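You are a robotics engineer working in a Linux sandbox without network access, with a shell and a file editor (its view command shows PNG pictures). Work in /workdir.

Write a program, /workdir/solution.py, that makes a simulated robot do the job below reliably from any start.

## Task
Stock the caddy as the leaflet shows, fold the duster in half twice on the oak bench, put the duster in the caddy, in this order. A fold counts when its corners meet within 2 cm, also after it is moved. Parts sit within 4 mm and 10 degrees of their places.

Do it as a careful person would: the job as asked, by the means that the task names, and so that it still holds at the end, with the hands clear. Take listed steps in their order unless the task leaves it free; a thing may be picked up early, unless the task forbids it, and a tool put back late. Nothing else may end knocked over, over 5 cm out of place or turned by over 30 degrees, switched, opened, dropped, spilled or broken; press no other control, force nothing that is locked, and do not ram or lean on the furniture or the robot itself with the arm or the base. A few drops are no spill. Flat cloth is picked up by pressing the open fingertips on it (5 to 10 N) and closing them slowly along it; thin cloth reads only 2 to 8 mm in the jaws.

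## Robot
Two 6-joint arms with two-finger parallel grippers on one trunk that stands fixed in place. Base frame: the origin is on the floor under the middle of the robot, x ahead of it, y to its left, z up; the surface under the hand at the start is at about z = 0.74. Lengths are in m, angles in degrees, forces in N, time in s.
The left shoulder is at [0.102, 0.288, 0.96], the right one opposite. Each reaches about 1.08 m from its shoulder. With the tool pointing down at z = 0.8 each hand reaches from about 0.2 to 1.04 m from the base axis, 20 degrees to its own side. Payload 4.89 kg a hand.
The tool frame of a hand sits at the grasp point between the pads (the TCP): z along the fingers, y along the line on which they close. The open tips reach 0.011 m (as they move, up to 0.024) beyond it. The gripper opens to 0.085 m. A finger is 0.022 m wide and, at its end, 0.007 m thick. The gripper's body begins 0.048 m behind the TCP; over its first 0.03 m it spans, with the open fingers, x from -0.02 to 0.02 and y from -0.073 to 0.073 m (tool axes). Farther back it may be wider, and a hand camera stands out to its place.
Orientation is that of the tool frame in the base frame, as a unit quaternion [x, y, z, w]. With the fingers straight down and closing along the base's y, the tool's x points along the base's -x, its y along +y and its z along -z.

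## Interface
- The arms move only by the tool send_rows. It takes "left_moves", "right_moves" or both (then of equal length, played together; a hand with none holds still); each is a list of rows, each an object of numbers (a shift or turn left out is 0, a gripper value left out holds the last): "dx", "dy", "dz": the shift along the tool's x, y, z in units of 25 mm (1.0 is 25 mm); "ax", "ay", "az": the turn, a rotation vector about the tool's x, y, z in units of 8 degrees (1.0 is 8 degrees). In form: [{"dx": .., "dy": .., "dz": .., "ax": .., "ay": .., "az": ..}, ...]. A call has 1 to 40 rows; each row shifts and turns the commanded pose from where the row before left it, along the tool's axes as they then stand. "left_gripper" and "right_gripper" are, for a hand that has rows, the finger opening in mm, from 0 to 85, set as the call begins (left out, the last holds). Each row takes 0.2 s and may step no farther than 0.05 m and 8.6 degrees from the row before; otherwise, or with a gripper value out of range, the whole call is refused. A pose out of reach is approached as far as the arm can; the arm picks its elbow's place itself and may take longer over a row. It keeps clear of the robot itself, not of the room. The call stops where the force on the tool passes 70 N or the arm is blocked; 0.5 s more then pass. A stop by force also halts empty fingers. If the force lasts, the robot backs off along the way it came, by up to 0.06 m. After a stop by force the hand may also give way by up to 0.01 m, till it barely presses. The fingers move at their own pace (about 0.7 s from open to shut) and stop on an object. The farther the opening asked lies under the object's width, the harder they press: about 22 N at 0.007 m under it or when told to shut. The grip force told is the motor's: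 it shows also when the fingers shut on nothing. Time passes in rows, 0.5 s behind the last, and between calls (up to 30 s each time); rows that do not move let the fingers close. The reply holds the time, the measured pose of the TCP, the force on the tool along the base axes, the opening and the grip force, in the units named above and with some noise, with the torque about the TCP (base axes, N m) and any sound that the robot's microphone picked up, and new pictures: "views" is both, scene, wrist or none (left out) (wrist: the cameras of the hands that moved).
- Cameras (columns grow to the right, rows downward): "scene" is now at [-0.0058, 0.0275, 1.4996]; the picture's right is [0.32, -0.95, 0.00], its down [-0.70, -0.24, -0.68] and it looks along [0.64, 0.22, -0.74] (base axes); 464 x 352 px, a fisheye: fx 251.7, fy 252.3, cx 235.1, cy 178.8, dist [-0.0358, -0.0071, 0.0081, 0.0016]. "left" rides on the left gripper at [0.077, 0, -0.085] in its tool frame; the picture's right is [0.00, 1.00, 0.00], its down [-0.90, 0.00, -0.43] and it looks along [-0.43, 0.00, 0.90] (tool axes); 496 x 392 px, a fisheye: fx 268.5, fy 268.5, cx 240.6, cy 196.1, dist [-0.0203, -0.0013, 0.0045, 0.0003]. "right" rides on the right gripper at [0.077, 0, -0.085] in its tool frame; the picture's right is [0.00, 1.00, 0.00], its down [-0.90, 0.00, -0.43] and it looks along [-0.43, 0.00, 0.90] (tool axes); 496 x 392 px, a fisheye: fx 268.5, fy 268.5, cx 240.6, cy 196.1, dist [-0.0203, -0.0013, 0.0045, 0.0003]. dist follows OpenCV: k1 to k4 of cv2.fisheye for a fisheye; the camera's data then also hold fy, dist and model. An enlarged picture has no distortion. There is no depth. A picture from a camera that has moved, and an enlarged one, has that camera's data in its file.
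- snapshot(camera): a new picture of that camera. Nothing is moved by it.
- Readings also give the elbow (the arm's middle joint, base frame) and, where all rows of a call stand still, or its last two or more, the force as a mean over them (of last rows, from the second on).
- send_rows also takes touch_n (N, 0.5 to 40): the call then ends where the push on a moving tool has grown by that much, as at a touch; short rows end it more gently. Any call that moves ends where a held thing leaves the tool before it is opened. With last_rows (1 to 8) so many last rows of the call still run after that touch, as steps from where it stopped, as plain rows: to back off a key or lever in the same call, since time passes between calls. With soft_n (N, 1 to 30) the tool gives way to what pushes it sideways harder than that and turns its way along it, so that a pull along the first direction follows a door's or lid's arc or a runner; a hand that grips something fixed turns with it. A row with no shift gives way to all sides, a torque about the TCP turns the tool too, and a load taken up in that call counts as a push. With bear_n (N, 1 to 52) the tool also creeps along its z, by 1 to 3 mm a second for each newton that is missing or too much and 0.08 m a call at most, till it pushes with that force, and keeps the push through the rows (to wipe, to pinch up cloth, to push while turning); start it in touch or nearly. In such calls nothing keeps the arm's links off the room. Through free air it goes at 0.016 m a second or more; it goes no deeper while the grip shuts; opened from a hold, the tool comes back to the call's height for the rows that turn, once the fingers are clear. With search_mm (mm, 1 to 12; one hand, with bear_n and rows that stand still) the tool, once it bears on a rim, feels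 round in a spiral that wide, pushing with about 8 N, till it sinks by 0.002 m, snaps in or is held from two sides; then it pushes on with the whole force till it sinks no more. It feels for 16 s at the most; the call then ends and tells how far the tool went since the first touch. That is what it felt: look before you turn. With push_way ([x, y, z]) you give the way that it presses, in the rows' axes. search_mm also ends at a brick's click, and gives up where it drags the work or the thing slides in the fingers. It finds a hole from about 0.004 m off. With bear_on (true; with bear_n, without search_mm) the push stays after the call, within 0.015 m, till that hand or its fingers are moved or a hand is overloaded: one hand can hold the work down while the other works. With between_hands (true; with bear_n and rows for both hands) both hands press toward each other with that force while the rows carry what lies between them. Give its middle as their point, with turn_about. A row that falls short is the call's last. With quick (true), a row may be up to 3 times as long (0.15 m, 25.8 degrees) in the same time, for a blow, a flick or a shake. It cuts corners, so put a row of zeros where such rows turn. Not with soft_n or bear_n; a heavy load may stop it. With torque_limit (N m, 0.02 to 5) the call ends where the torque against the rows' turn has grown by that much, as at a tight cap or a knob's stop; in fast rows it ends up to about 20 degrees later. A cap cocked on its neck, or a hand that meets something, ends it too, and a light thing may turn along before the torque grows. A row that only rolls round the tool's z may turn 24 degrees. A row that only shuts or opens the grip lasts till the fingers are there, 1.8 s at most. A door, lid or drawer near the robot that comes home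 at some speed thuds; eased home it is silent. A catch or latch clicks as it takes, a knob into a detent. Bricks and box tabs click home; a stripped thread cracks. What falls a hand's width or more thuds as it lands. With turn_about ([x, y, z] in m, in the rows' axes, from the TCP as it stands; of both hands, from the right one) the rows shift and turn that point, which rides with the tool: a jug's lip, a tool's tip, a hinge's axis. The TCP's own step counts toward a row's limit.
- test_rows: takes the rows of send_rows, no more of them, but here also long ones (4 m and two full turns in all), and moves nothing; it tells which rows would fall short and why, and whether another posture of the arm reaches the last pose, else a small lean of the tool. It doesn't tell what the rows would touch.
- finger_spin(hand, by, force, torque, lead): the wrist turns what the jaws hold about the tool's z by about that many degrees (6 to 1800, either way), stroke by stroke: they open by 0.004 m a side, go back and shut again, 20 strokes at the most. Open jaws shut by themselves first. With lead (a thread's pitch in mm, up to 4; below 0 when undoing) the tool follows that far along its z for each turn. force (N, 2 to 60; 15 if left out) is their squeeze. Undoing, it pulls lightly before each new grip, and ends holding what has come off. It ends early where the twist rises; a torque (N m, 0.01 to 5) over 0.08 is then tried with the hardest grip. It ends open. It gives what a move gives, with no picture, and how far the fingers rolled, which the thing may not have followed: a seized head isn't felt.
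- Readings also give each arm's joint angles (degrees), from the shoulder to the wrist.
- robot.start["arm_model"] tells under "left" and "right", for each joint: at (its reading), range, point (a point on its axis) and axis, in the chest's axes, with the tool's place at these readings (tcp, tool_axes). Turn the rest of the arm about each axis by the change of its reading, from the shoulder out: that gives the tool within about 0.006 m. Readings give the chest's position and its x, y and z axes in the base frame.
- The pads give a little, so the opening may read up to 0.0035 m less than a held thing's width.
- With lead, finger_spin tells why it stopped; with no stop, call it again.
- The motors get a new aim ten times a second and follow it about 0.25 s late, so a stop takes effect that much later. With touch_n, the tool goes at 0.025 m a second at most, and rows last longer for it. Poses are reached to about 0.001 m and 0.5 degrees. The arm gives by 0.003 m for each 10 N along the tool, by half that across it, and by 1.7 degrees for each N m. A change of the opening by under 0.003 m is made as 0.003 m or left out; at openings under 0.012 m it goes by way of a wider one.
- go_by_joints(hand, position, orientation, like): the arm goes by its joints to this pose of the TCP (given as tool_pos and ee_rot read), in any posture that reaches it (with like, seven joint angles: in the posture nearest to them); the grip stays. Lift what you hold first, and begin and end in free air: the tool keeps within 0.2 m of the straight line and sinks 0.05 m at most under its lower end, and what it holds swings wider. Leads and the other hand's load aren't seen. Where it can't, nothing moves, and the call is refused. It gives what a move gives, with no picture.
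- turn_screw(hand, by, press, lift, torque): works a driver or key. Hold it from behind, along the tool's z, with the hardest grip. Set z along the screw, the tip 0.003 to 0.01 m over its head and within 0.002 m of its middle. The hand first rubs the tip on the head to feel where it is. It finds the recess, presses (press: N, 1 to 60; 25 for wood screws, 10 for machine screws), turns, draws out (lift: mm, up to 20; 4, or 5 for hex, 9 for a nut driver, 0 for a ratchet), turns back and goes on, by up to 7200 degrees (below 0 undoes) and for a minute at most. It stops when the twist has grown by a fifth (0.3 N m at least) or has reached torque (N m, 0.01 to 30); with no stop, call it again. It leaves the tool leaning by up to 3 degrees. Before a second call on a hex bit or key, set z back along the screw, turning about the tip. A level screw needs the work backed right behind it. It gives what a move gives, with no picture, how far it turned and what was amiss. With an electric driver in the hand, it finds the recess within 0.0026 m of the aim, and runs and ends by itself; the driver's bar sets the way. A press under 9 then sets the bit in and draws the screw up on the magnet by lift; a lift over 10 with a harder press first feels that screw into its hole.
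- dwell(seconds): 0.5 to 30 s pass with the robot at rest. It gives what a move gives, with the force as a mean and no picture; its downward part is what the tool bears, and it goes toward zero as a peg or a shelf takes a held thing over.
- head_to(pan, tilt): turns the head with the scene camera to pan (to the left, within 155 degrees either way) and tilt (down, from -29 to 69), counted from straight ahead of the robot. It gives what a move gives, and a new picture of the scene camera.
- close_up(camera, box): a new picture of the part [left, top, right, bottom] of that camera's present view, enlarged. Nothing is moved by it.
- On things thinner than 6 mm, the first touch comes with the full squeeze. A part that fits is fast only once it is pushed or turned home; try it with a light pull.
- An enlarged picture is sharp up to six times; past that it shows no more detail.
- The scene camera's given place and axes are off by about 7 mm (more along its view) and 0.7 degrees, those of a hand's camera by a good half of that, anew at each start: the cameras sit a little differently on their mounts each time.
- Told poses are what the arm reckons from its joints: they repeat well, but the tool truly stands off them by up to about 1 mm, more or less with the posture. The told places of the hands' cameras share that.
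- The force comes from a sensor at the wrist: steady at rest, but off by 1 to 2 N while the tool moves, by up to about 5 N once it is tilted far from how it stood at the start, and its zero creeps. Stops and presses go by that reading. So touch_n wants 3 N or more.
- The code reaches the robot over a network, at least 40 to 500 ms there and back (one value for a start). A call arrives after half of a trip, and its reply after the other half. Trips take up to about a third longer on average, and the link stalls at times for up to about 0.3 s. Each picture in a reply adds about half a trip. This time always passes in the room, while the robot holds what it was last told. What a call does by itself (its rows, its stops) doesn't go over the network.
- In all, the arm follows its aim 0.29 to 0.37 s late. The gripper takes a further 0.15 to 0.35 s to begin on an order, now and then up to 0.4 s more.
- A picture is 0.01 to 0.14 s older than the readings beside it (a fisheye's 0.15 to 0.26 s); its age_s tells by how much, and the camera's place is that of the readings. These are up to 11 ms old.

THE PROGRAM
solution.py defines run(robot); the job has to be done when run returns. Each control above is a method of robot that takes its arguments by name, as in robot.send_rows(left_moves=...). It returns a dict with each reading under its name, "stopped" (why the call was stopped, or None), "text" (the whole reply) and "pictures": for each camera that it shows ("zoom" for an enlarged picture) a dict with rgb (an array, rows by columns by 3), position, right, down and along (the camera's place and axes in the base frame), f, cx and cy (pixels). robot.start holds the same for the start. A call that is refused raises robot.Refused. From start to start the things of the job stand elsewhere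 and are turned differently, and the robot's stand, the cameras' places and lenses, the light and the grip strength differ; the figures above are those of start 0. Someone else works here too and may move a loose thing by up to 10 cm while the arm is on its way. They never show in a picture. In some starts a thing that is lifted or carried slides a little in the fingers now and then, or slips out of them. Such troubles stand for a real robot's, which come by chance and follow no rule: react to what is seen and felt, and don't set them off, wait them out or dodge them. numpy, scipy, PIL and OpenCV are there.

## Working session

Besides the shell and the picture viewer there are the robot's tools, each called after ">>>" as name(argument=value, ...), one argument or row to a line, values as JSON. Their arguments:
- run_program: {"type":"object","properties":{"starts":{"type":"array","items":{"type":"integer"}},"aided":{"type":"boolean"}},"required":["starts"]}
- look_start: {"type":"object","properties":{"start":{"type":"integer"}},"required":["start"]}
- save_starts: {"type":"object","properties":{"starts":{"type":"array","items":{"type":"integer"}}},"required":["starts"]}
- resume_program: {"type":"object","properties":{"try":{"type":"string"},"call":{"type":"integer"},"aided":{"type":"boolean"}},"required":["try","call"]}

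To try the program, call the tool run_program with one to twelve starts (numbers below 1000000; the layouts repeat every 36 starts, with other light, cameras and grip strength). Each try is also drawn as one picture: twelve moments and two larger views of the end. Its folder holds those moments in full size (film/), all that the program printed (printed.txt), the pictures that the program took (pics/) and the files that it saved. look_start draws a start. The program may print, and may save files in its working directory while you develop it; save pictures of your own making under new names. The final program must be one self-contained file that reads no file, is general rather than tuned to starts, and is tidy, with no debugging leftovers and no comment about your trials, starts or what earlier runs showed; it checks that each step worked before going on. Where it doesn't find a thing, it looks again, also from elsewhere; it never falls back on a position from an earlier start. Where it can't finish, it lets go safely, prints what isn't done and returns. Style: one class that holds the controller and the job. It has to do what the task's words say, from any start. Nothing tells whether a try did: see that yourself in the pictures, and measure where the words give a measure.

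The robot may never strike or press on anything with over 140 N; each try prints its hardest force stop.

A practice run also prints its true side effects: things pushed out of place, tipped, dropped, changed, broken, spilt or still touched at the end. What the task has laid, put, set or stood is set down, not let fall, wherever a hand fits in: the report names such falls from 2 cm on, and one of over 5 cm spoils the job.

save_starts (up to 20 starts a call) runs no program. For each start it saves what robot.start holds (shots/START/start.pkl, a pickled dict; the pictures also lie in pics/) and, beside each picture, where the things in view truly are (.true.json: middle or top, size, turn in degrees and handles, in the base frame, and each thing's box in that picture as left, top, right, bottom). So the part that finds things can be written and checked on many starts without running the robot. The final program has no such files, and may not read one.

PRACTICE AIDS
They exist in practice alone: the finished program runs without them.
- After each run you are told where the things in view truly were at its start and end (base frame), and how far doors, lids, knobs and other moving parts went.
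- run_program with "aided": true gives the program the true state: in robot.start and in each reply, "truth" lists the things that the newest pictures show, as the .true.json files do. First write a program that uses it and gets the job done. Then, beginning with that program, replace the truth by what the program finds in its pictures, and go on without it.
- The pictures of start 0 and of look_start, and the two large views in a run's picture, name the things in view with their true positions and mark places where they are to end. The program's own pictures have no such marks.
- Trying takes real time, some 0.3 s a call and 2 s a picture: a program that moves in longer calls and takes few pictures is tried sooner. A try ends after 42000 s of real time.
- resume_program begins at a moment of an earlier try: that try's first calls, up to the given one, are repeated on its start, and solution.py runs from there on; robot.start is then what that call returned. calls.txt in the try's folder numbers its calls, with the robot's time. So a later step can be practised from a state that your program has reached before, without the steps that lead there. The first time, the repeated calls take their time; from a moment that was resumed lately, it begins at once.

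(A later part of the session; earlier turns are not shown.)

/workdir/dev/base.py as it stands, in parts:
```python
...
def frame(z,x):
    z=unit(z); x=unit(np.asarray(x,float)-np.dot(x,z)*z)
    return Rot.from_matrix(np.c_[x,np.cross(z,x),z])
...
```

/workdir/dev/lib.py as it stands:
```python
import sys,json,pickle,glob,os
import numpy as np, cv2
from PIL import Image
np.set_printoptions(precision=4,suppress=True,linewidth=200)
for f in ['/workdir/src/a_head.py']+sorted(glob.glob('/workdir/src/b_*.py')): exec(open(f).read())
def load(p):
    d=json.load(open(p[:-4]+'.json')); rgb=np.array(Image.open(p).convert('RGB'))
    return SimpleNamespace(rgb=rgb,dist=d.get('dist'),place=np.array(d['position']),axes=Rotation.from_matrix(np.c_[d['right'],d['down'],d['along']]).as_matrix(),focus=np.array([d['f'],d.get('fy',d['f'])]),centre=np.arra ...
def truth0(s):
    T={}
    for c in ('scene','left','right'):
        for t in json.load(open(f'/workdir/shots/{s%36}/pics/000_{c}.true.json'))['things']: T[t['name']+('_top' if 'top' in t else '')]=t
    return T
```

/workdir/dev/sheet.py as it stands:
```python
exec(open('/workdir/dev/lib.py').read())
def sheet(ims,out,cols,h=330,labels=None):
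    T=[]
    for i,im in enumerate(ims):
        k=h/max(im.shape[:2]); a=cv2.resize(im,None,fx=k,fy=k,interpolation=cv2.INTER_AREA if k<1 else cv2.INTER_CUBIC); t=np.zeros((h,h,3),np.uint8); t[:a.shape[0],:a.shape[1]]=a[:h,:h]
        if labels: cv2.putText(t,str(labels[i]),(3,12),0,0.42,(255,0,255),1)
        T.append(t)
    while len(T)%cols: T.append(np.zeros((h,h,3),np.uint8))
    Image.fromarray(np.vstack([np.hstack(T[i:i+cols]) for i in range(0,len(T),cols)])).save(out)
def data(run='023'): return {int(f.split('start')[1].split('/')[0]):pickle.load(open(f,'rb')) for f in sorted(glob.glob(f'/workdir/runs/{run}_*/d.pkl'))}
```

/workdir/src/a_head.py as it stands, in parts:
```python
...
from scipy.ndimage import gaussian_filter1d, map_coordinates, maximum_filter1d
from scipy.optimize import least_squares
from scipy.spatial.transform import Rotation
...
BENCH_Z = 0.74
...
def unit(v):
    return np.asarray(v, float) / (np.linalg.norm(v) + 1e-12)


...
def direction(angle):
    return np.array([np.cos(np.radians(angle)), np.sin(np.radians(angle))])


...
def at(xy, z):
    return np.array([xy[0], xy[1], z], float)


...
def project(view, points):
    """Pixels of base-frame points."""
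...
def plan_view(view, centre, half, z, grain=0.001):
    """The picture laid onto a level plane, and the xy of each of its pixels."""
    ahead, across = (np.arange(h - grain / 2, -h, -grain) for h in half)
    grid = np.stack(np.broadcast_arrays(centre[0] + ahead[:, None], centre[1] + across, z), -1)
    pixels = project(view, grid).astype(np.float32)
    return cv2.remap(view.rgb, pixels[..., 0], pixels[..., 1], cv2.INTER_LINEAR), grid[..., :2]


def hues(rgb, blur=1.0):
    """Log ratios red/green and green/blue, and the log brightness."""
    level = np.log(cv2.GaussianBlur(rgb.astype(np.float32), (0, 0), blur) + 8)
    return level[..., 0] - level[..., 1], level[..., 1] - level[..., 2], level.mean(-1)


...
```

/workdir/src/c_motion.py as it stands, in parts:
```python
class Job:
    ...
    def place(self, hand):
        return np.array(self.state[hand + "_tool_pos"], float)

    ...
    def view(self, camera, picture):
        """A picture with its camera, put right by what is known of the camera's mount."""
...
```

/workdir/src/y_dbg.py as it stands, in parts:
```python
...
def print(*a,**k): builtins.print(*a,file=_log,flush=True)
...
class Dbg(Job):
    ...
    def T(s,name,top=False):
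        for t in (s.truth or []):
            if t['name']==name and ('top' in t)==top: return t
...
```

View /tmp/m.png

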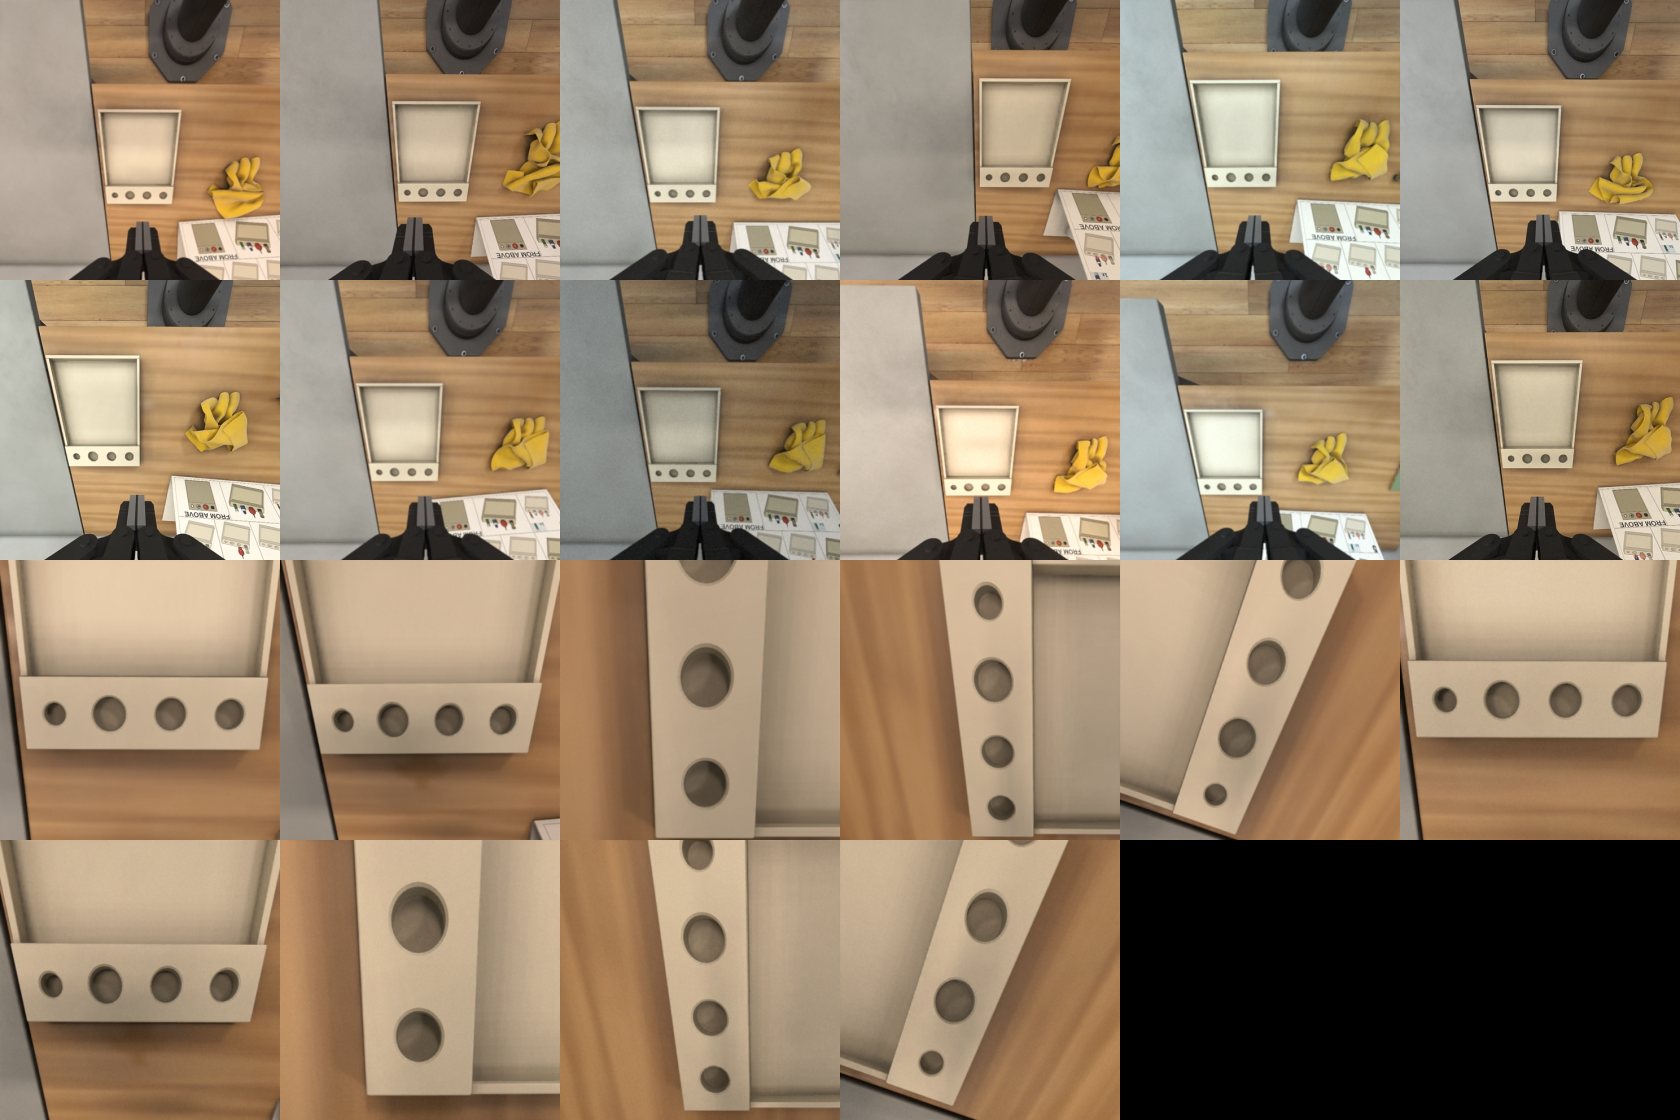

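```bash
cd /workdir && cat > src/b_1caddy.py <<'E'


CADDY = np.array([0.264, 0.212])     # along and across its own axes
CADDY_Z = 0.77
HOLE_Z = 0.7685                      # where the chamfer of a hole ends
HOLES = np.array([[0.102, 0.0755], [0.102, 0.024], [0.102, -0.030], [0.102, -0.078]])
HOLE_RADII = np.array([0.01275, 0.01375, 0.01475, 0.00975])
WELL = np.array([-0.027, 0.0])


def placed(frame, points):
    """Base-frame xy of points that are given in a frame [x, y, yaw]."""
    return frame[:2] + np.asarray(points) @ [direction(frame[2]), direction(frame[2] + 90)]


def rectangle(frame, size):
    return placed(frame, np.array([[1, 1], [-1, 1], [-1, -1], [1, -1]]) * size / 2)


def match_caddy(view, centre, half, grain=0.002):
    """Frame of the pale tray with its row of dark holes, and how well it matches."""
    picture, grid = plan_view(view, centre, half, CADDY_Z - 0.002, grain)
    blue = np.log(picture[..., 2].astype(np.float32) + 20)
    steps = np.arange(0.18, -0.181, -grain)
    around = np.stack(np.meshgrid(steps, steps, indexing="ij"), -1)
    best = (0.0, None)
    for yaw in np.arange(-45, 46, 3.0):
        own = placed(np.array([0, 0, -yaw]), around)
        beyond = (np.abs(own) - CADDY / 2).max(-1)
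        in_hole = (np.linalg.norm(own[..., None, :] - HOLES, axis=-1) < HOLE_RADII).any(-1)
        seen = (beyond < 0.008) & ((beyond > -0.006) | (own[..., 0] > 0.072))
        match = cv2.matchTemplate(blue, np.float32((beyond < 0) & ~in_hole), cv2.TM_CCOEFF_NORMED, mask=np.uint8(seen))
        _, score, _, (column, row) = cv2.minMaxLoc(np.nan_to_num(match, posinf=0))
        if score > best[0]:
            best = (score, np.r_[grid[row, column] - 0.18, yaw])
    return best[::-1]


def fit_hole(view, centre, radius):
    """Middle of the dark round hole near centre; None if there is none."""
    light = cv2.GaussianBlur(np.log(view.rgb.mean(-1) + 8), (0, 0), 1)
    rays = direction(np.arange(0, 360, 6)).T
    for slack in (0.008, 0.004, 0.002):
        steps = radius + np.arange(-slack, slack, 0.0001)
        points = centre + rays[:, None] * steps[:, None]
        pixels = project(view, np.dstack([points, np.full(points.shape[:2], HOLE_Z)]))
        rise = gaussian_filter1d(map_coordinates(light, pixels.T[::-1], order=1).T, 4, order=1)
        rim = points[np.arange(len(rays)), rise.argmax(1)]
        fit = least_squares(lambda p: (np.hypot(*(rim - p[:2]).T) - p[2]) * 1000, [*centre, radius],
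                            loss="cauchy", f_scale=0.4)
        centre = fit.x[:2]
    round_enough = np.mean(np.abs(fit.fun) < 0.8) > 0.7 and abs(fit.x[2] - radius) < 0.0015
    return centre if round_enough and np.median(rise.max(1)) > 0.006 else None


def remounted(view, error):
    """The view from a camera that is shifted and turned by error, along its own axes."""
    return SimpleNamespace(**dict(vars(view), place=view.place + view.axes @ error[:3],
                                  axes=view.axes @ Rotation.from_rotvec(error[3:]).as_matrix()))
E
cat > /tmp/h.py <<'E'
exec(open('/workdir/dev/sheet.py').read())
import time
D=data(); L=[]
for s in D:
    d=D[s][0]; c=np.array(d['truth']['caddy']['centre'][:2]); t=time.time()
    f,sc=match_caddy(d['view'],np.array([0.6,-0.27]),(0.32,0.38)); o=f'{s} {np.round((f[:2]-c)*1000)} {f[2]} {sc:.2f} {time.time()-t:.1f}s '
    obs=[]
    for d in D[s][1:6]:
        v=d['view']; n=0
        for i,h in enumerate(placed(f,HOLES)):
            p=fit_hole(v,h,HOLE_RADII[i])
            if p is not None: obs.append((v,i,project(v,at(p,HOLE_Z)))); n+=1
        o+=str(n)
    def res(x):
        return np.r_[np.concatenate([(project(remounted(v,x[:6]),at(x[6+2*i:8+2*i],HOLE_Z))-px)/v.focus*250 for v,i,px in obs]),x[:3]/0.004*0.2,x[3:6]/0.007*0.2]
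    r=least_squares(res,np.r_[np.zeros(6),placed(f,HOLES).ravel()]); H=r.x[6:].reshape(4,2)-c; L.append(H)
    print(o,'mount',np.round(r.x[:3]*1000,1),np.round(np.degrees(r.x[3:6]),2),'rms %.2f'%np.std(r.fun[:-6]),np.round(H.mean(0)*1000,1))
print(np.mean(L,0)*1000,np.std(L,0)*1000)
E
python3 /tmp/h.py
```

```text
38 [7. 2.] 0.0 0.91 0.7s 44004 mount [-2.7 -5.8 -4.2] [ 0.17 -0.03  0.02] rms 0.20 [100.7  -1.9]
39 [-1. -8.] 0.0 0.65 0.6s 44221 mount [ 4.6  0.9 13.6] [0.07 0.25 0.13] rms 0.05 [102.1  -2. ]
42 [ 1. -6.] 0.0 0.90 0.7s 44244 mount [-0.5  0.5 -1.5] [ 0.44  0.64 -0.05] rms 0.32 [101.   -2.7]
44 [-3.  2.] 0.0 0.91 0.7s 44243 mount [-2.3  1.1  3.5] [-0.03 -0.24 -0.15] rms 0.06 [102.4  -2.1]
45 [-1. -6.] 0.0 0.88 0.7s 44243 mount [ 6.   0.3 -1.4] [-0.1  -0.12  0.27] rms 0.09 [101.7  -1.8]
48 [-1. -0.] 0.0 0.87 0.7s 44243 mount [-2.6  1.8  0.3] [ 0.18  0.04 -0.06] rms 0.12 [102.6  -2.5]
49 [-7. -6.] 0.0 0.75 0.7s 44201 mount [3.3 2.5 8.2] [-0.06  0.04 -0.08] rms 0.06 [102.   -1.3]
52 [-5.  2.] 0.0 0.88 0.7s 44243 mount [-2.7 -1.1  3.5] [-0.58  0.09  0.03] rms 0.04 [102.2  -1.1]
54 [ 3. -0.] 0.0 0.83 0.7s 44244 mount [-0.3  0.4 -8.8] [0.25 0.07 0.01] rms 0.17 [101.9  -1.9]
63 [ 1. -6.] 0.0 0.72 0.7s 44241 mount [-0.9  0.8 10.8] [ 0.01  0.57 -0.01] rms 0.09 [101.9  -2.6]
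70 [-1.  4.] 0.0 0.77 0.7s 44243 mount [-2.6 -0.6 -8.9] [-0.07  0.14 -0.23] rms 0.07 [102.  -2.]
71 [ 1. -4.] 0.0 0.92 0.7s 44243 mount [1.8 0.6 4.2] [ 0.35 -0.03  0.13] rms 0.07 [102.7  -2.5]
[[101.9886  75.8592]
 [101.9447  23.9857]
 [101.9133 -29.9556]
 [101.8973 -77.9848]] [[0.5534 0.6424]
 [0.5632 0.5007]
 [0.5893 0.4669]
 [0.6021 0.4384]]
```

```bash
cd /workdir
sed -i 's/\[0.102, 0.0755\]/[0.102, 0.076]/' src/b_1caddy.py
cat > src/b_2parts.py <<'E'


def make_part(name, hole, grip, width, *rings):
    """A solid of revolution; rings are (height, radius, colour up to the next ring) in mm."""
    heights, radii = np.array([ring[:2] for ring in rings], float).T / 1000
    return SimpleNamespace(name=name, hole=hole, grip=grip, width=width, heights=heights, radii=radii,
                           colours=[ring[2] for ring in rings[:-1]], length=heights[-1])


PARTS = [
    make_part("brush", 0, 0.04, 24, (0, 12, "dark"), (36, 12, None), (46, 10, "bristle"), (75, 12, None)),
    make_part("air puffer", 1, 0.04, 41, (0, 13, "red"), (16, 13, "red"), (26, 19, "red"), (38, 20.5, "red"),
              (50, 18, "red"), (59, 11, "red"), (62, 4, "dark"), (92, 2, None)),
    make_part("cleaner bottle", 2, 0.04, 28, (0, 14, "white"), (18, 14, "blue"), (44, 14, "white"), (50, 14, "white"),
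              (57, 9, "blue"), (72, 9, None)),
    make_part("swab tube", 3, 0.04, 19, (0, 9, "green"), (56, 9.2, "white"), (68, 9.5, None)),
]


def colour_evidence(rgb):
    """For each colour of the parts, a picture that runs from -1 (not this colour) to 1."""
    red, yellow, light = hues(rgb, 0.8)
    light -= np.median(light)
    margins = {
        "red": np.minimum((red - 0.62) / 0.15, (red - yellow - 0.2) / 0.15),
        "green": (-red - 0.5) / 0.12 - np.maximum(0, -yellow / 0.05),
        "blue": np.minimum((-red - yellow - 0.35) / 0.15, -yellow / 0.1),
        "white": np.minimum.reduce([(0.36 - red - yellow) / 0.1, (red + 0.1) / 0.05, (light + 0.05) / 0.2]),
        "dark": np.minimum((-light - 0.65) / 0.2, (red + 0.3) / 0.1),
    }
    margins["bristle"] = np.maximum(margins["dark"], np.clip((red + 0.02) / 0.05, -1, 0))
    return {colour: np.clip(margin, -1, 1) for colour, margin in margins.items()}
E
cat > /tmp/h.py <<'E'
exec(open('/workdir/dev/sheet.py').read())
D=data(); ims=[]
col=dict(red=(255,0,0),green=(0,255,0),blue=(0,80,255),white=(255,255,255),dark=(255,0,255))
def cm(rgb):
    E=colour_evidence(rgb); o=np.zeros(rgb.shape)
    for c in col: o+=np.clip((E[c]+1)/2,0,1)[...,None]*col[c]
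    return np.clip(o,0,255).astype(np.uint8)
for s in D:
    v=[d for d in D[s] if d['tag']=='obl'][0]['view']; ims+=[v.rgb,cm(v.rgb)]
sheet(ims,'/tmp/m.png',6,300)
E
python3 /tmp/h.py
```

```text
(no output)
```

View /tmp/m.png

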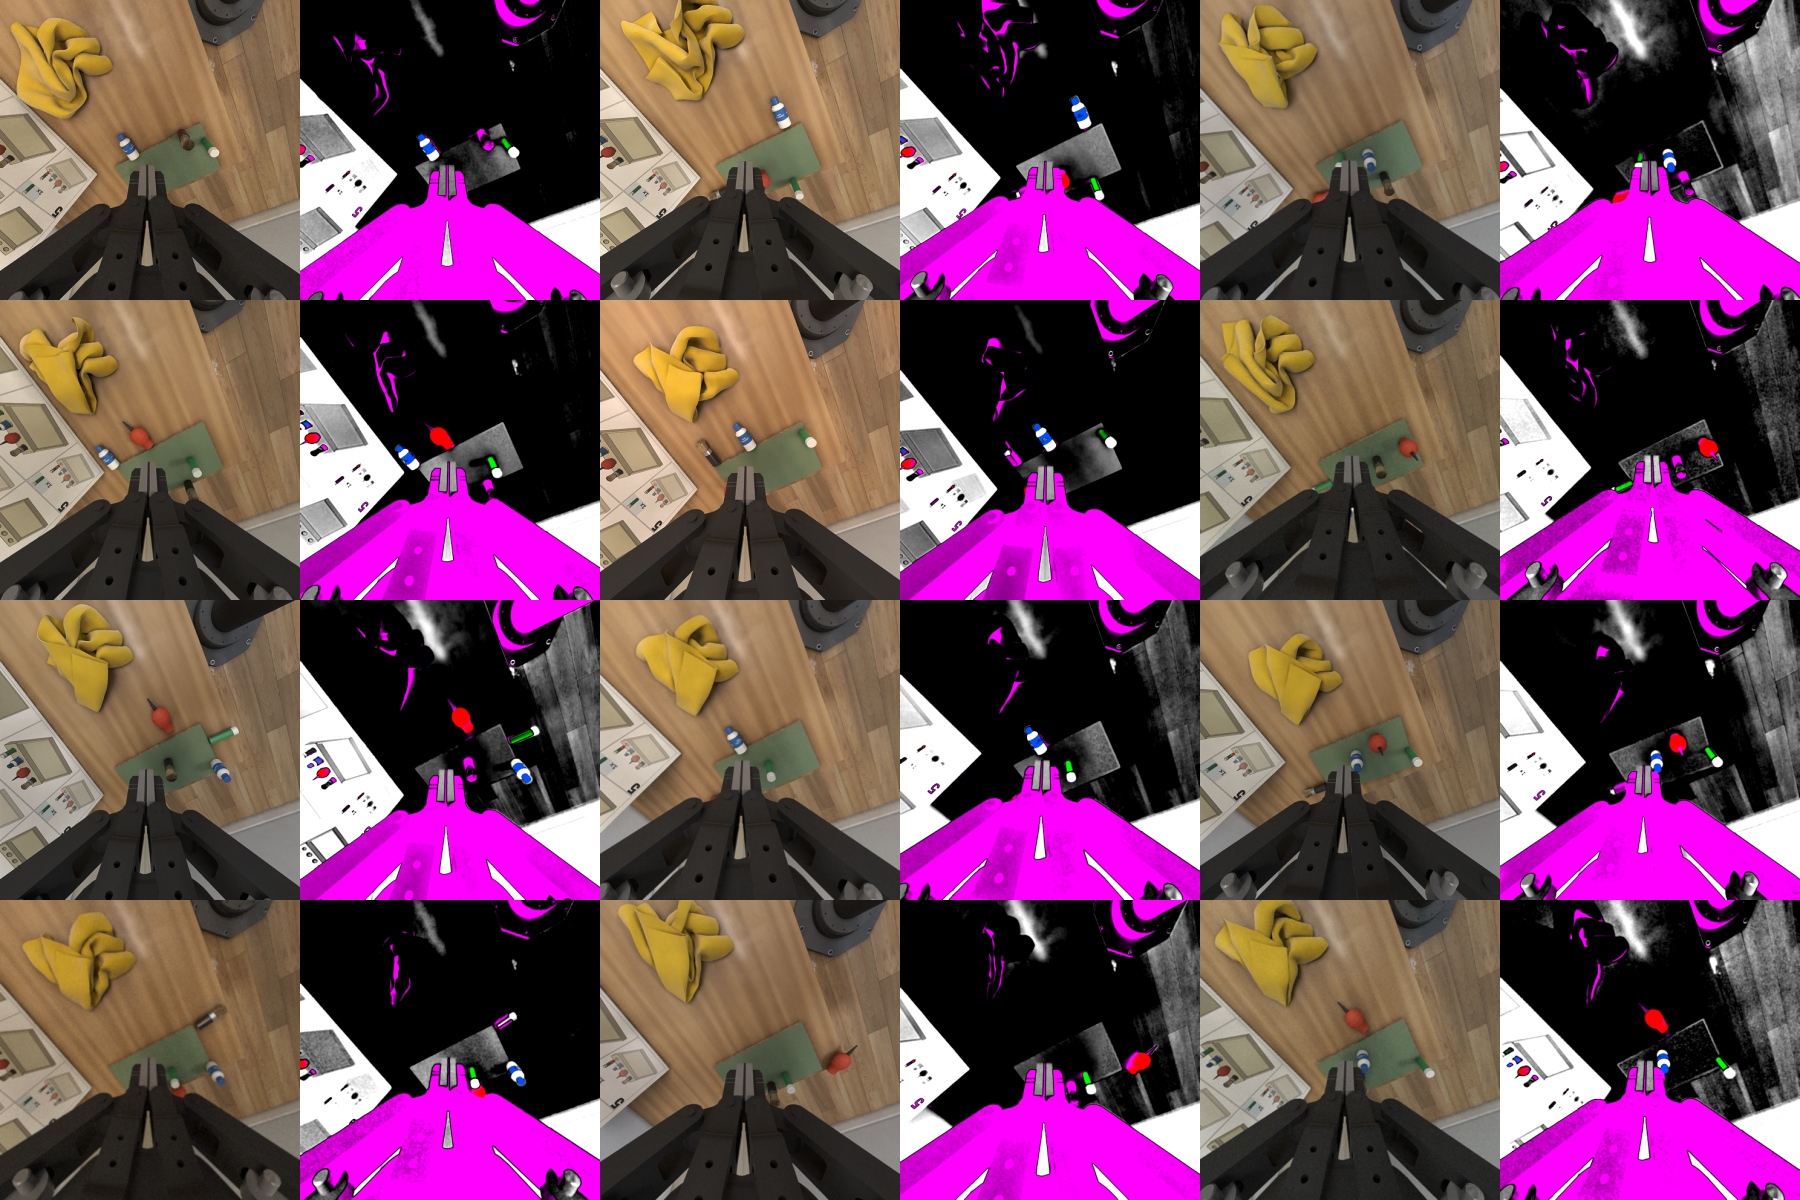

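```bash
cd /workdir && cat > /tmp/h.py <<'E'
exec(open('/workdir/dev/sheet.py').read())
D=data(); ims=[]
for s in D:
  for tag in ('over','near stubby brush'):
    d=[d for d in D[s] if d['tag']==tag][0]; v=d['view']; c=np.array(d['truth']['stubby brush']['centre']); px=project(v,c); k=v.focus[0]/np.linalg.norm(c-v.place)
    r,y,l=hues(v.rgb,0.8); g=np.hypot(cv2.Sobel(l,cv2.CV_32F,1,0),cv2.Sobel(l,cv2.CV_32F,0,1))/8*k/1000; g=cv2.GaussianBlur(g,(0,0),k*0.0015)
    f=lambda a: cv2.getRectSubPix(a,(int(0.11*k),)*2,tuple(map(float,px)))
    l=l-np.median(l)
    ims+=[f(v.rgb),cv2.applyColorMap(f(np.uint8(np.clip(g/0.12,0,1)*255)),cv2.COLORMAP_JET)[...,::-1],cv2.applyColorMap(f(np.uint8(np.clip((l+1.5)/2,0,1)*255)),cv2.COLORMAP_JET)[...,::-1]]
sheet(ims,'/tmp/m.png',12,150)
E
python3 /tmp/h.py
```

```text
(no output)
```

View /tmp/m.png

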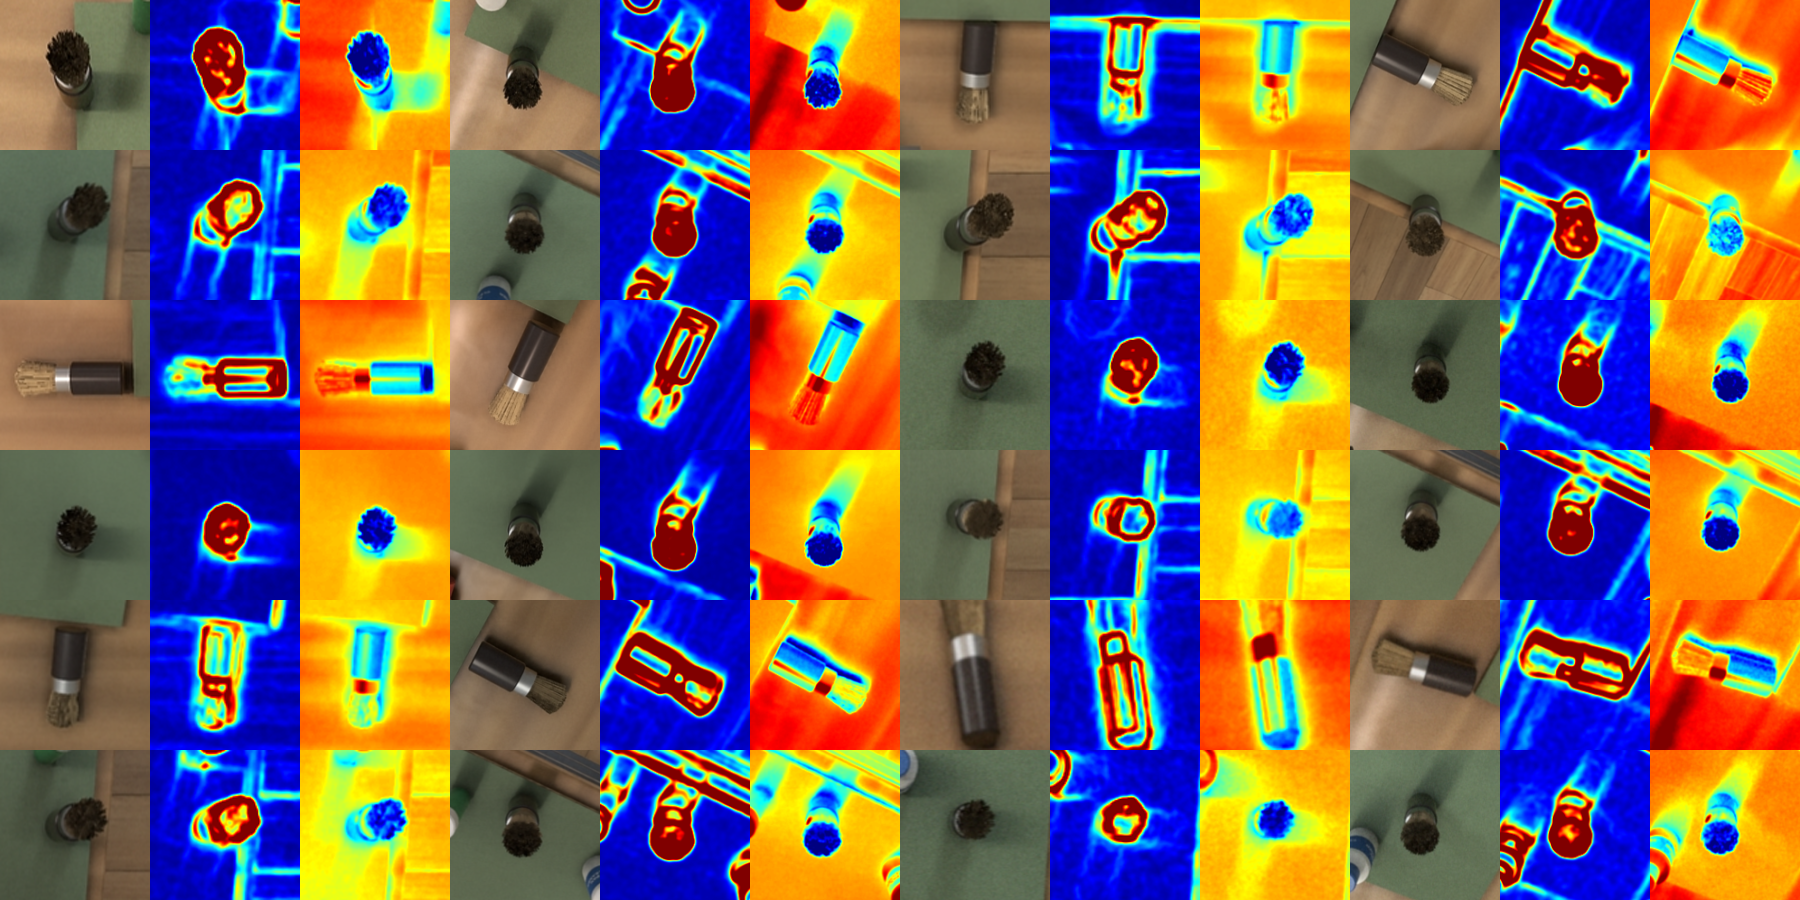

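```bash
cd /workdir && cat > src/b_2parts.py <<'E'


COLOURS = (None, "red", "green", "blue", "white", "dark", "metal", "bristle")
UP = np.array([0.0, 0.0, 1.0])


def make_part(name, hole, *rings):
    """A solid of revolution; rings are (height, radius, colour up to the next ring) in mm."""
    heights, radii = np.array([ring[:2] for ring in rings], float).T / 1000
    return SimpleNamespace(name=name, hole=hole, heights=heights, radii=radii, width=2 * radii.max(),
                           middles=(heights[1:] + heights[:-1]) / 2,
                           colours=[COLOURS.index(ring[2]) for ring in rings[:-1]])


PARTS = [
    make_part("brush", 0, (0, 12, "dark"), (36, 12, None), (36.5, 10.5, "metal"), (46, 10.5, "bristle"),
              (73, 12, "dark"), (75, 10.5)),
    make_part("air puffer", 1, (0, 13, "red"), (16, 13, "red"), (26, 19, "red"), (38, 20.5, "red"), (50, 18, "red"),
              (59, 11, "red"), (62, 4, "dark"), (92, 2)),
    make_part("cleaner bottle", 2, (0, 14, "white"), (18, 14, "blue"), (44, 14, "white"), (50, 14, "white"),
              (57, 9, "blue"), (72, 9)),
    make_part("swab tube", 3, (0, 9, "green"), (56, 9.2, "white"), (68, 9.5)),
]


def colour_evidence(view, scale):
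    """A layer for each of COLOURS: 1 where a small thing has that colour, -1 where it has not."""
    def square(size):
        return np.ones((int(size * scale) | 1,) * 2, np.uint8)

    red, yellow, light = hues(view.rgb, 0.8)
    shade = cv2.morphologyEx(light, cv2.MORPH_BLACKHAT, square(0.04))
    shine = cv2.morphologyEx(light, cv2.MORPH_TOPHAT, square(0.04))
    rough = cv2.GaussianBlur(np.hypot(*np.gradient(light)), (0, 0), 0.001 * scale) * scale / 1000
    dark = (shade - 0.42) / 0.2 - np.maximum(0, (yellow - 0.3) / 0.12) - np.maximum(0, (-red - 0.08) / 0.1)
    white = np.minimum.reduce([(0.4 - red - yellow) / 0.1, (red + 0.1) / 0.05, (shine - 0.12) / 0.12])
    layers = np.clip([
        0 * red,
        np.minimum((red - 0.62) / 0.15, (red - yellow - 0.2) / 0.15),
        np.minimum((-red - 0.45) / 0.12, yellow / 0.05),
        np.minimum((-red - yellow - 0.35) / 0.15, -yellow / 0.1),
        white,
        dark,
        np.maximum(white, np.minimum((rough - 0.06) / 0.04, 0.3)),
        np.minimum.reduce([(rough - 0.03) / 0.04, (red + 0.05) / 0.1, (0.55 - yellow) / 0.1]).clip(-0.7, 0.5),
    ], -1, 1)
    return layers


def agreement(view, part, foot, axis):
    """Summed evidence, in square mm, over the part as it would look in the view; and the area summed."""
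    side = unit(np.cross(axis, [0.6, 0.3, 0.7]))
    circle = direction(np.arange(0, 360, 22.5)).T @ [side, np.cross(axis, side)]
    pixels = project(view, foot + part.heights[:, None, None] * axis + part.radii[:, None, None] * circle)
    low = np.clip(pixels.min((0, 1)), 0, view.rgb.shape[1::-1]).astype(int)
    high = np.clip(pixels.max((0, 1)) + 2, 0, view.rgb.shape[1::-1]).astype(int)
    if np.any(high <= low):
        return np.zeros(2)
    drawn = np.zeros((high - low)[::-1], np.uint8)
    pixels = np.int32((pixels - low) * 16)
    for band in np.argsort(-np.abs(part.middles - (view.place - foot) @ axis)):
        cv2.fillConvexPoly(drawn, cv2.convexHull(pixels[band:band + 2].reshape(-1, 2)), part.colours[band], shift=4)
    rows, columns = np.nonzero(drawn)
    total = view.evidence[drawn[rows, columns], rows + low[1], columns + low[0]].sum()
    return np.array([total, len(rows)]) * (1000 / view.scale) ** 2


def part_guesses(view, part):
    """Poses (foot, axis) that would put a band of the part onto a patch of its colour."""
    for colour in set(part.colours) & set(range(1, 6)):
        _, _, sizes, middles = cv2.connectedComponentsWithStats(np.uint8(view.evidence[colour] > 0.3))
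        areas = sizes[:, 4] / view.scale ** 2
        bands = part.middles[np.equal(part.colours, colour)]
        for i in [i for i in np.argsort(-areas) if i and 0.00008 < areas[i] < 0.003][:6]:
            ray = view.axes @ [*(middles[i] - view.centre) / view.focus, 1]
            for along in bands if len(bands) < 3 else [bands.mean()]:
                stances = [(UP, along + lift) for lift in (0, 0.01)]
                stances += [(at(direction(a), 0), part.width / 2 + lift) for a in range(0, 360, 30) for lift in (0, 0.025)]
                for axis, height in stances:
                    yield view.place + ray * (BENCH_Z + height - view.place[2]) / ray[2] - along * axis, axis


def refine_part(views, part, foot, axis, upright=False):
    """The pose near the given one that agrees best with the views."""
    tilts = np.linalg.svd(axis[None])[2][1:]

    def posed(p):
        turned = axis if upright else unit(axis + 0.2 * p[3:] @ tilts)
        return foot + 0.04 * (axis - turned) + 0.006 * p[:3], turned

    count = 3 if upright else 5
    best = minimize(lambda p: -sum(agreement(view, part, *posed(p))[0] for view in views), np.zeros(count),
                    method="Nelder-Mead", options=dict(initial_simplex=np.eye(count + 1, count) - 0.2, xatol=0.03, fatol=3))
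    foot, axis = posed(best.x)
    total, area = np.transpose([agreement(view, part, foot, axis) for view in views])
    return SimpleNamespace(foot=foot, axis=axis, total=total.sum(), quality=total / np.maximum(area, 250))


def locate_part(views, part):
    """Where the part is in views from two sides; None if they do not show it."""
    guesses = [guess for view in views for guess in part_guesses(view, part)]
    guesses.sort(key=lambda guess: -sum(agreement(view, part, *guess)[0] for view in views))
    chosen = guesses[:3] + [guess for guess in guesses[3:] if guess[1] is UP][:1]
    best = max((refine_part(views, part, *guess) for guess in chosen), key=lambda fit: fit.total, default=None)
    if best is not None:
        upright = best.axis[2] > 0.9
        best = refine_part(views, part, best.foot + 0.04 * (best.axis - UP) * upright, UP if upright else best.axis, upright)
    return best
E
sed -i 's/from scipy.optimize import least_squares$/from scipy.optimize import least_squares, minimize/' src/a_head.py
cat > /tmp/h.py <<'E'
exec(open('/workdir/dev/sheet.py').read())
D=data(); ims=[]
col=[(0,0,0),(255,0,0),(0,255,0),(0,80,255),(255,255,255),(255,0,255)]
for s in D:
    d=[d for d in D[s] if d['tag']=='over'][0]; v=d['view']; sc=v.focus[0]/0.44; E=colour_evidence(v,sc)
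    o=sum(np.clip((E[c]+1)/2,0,1)[...,None]*col[c] for c in range(1,6))
    ims+=[v.rgb,np.clip(o,0,255).astype(np.uint8)]
sheet(ims,'/tmp/m.png',6,300)
E
python3 /tmp/h.py; python3 - <<'E'
import pickle,numpy as np
P=np.array([[*pickle.load(open(f'/workdir/shots/{s}/start.pkl','rb'))['left_tool_pos'],*pickle.load(open(f'/workdir/shots/{s}/start.pkl','rb'))['right_tool_pos']] for s in range(36)])
print(P.min(0),P.max(0))
E
```

```text
[ 0.4517  0.2533  0.9875  0.5229 -0.3074  0.9852] [ 0.6745  0.58    1.0908  0.7095 -0.0029  1.0898]
```

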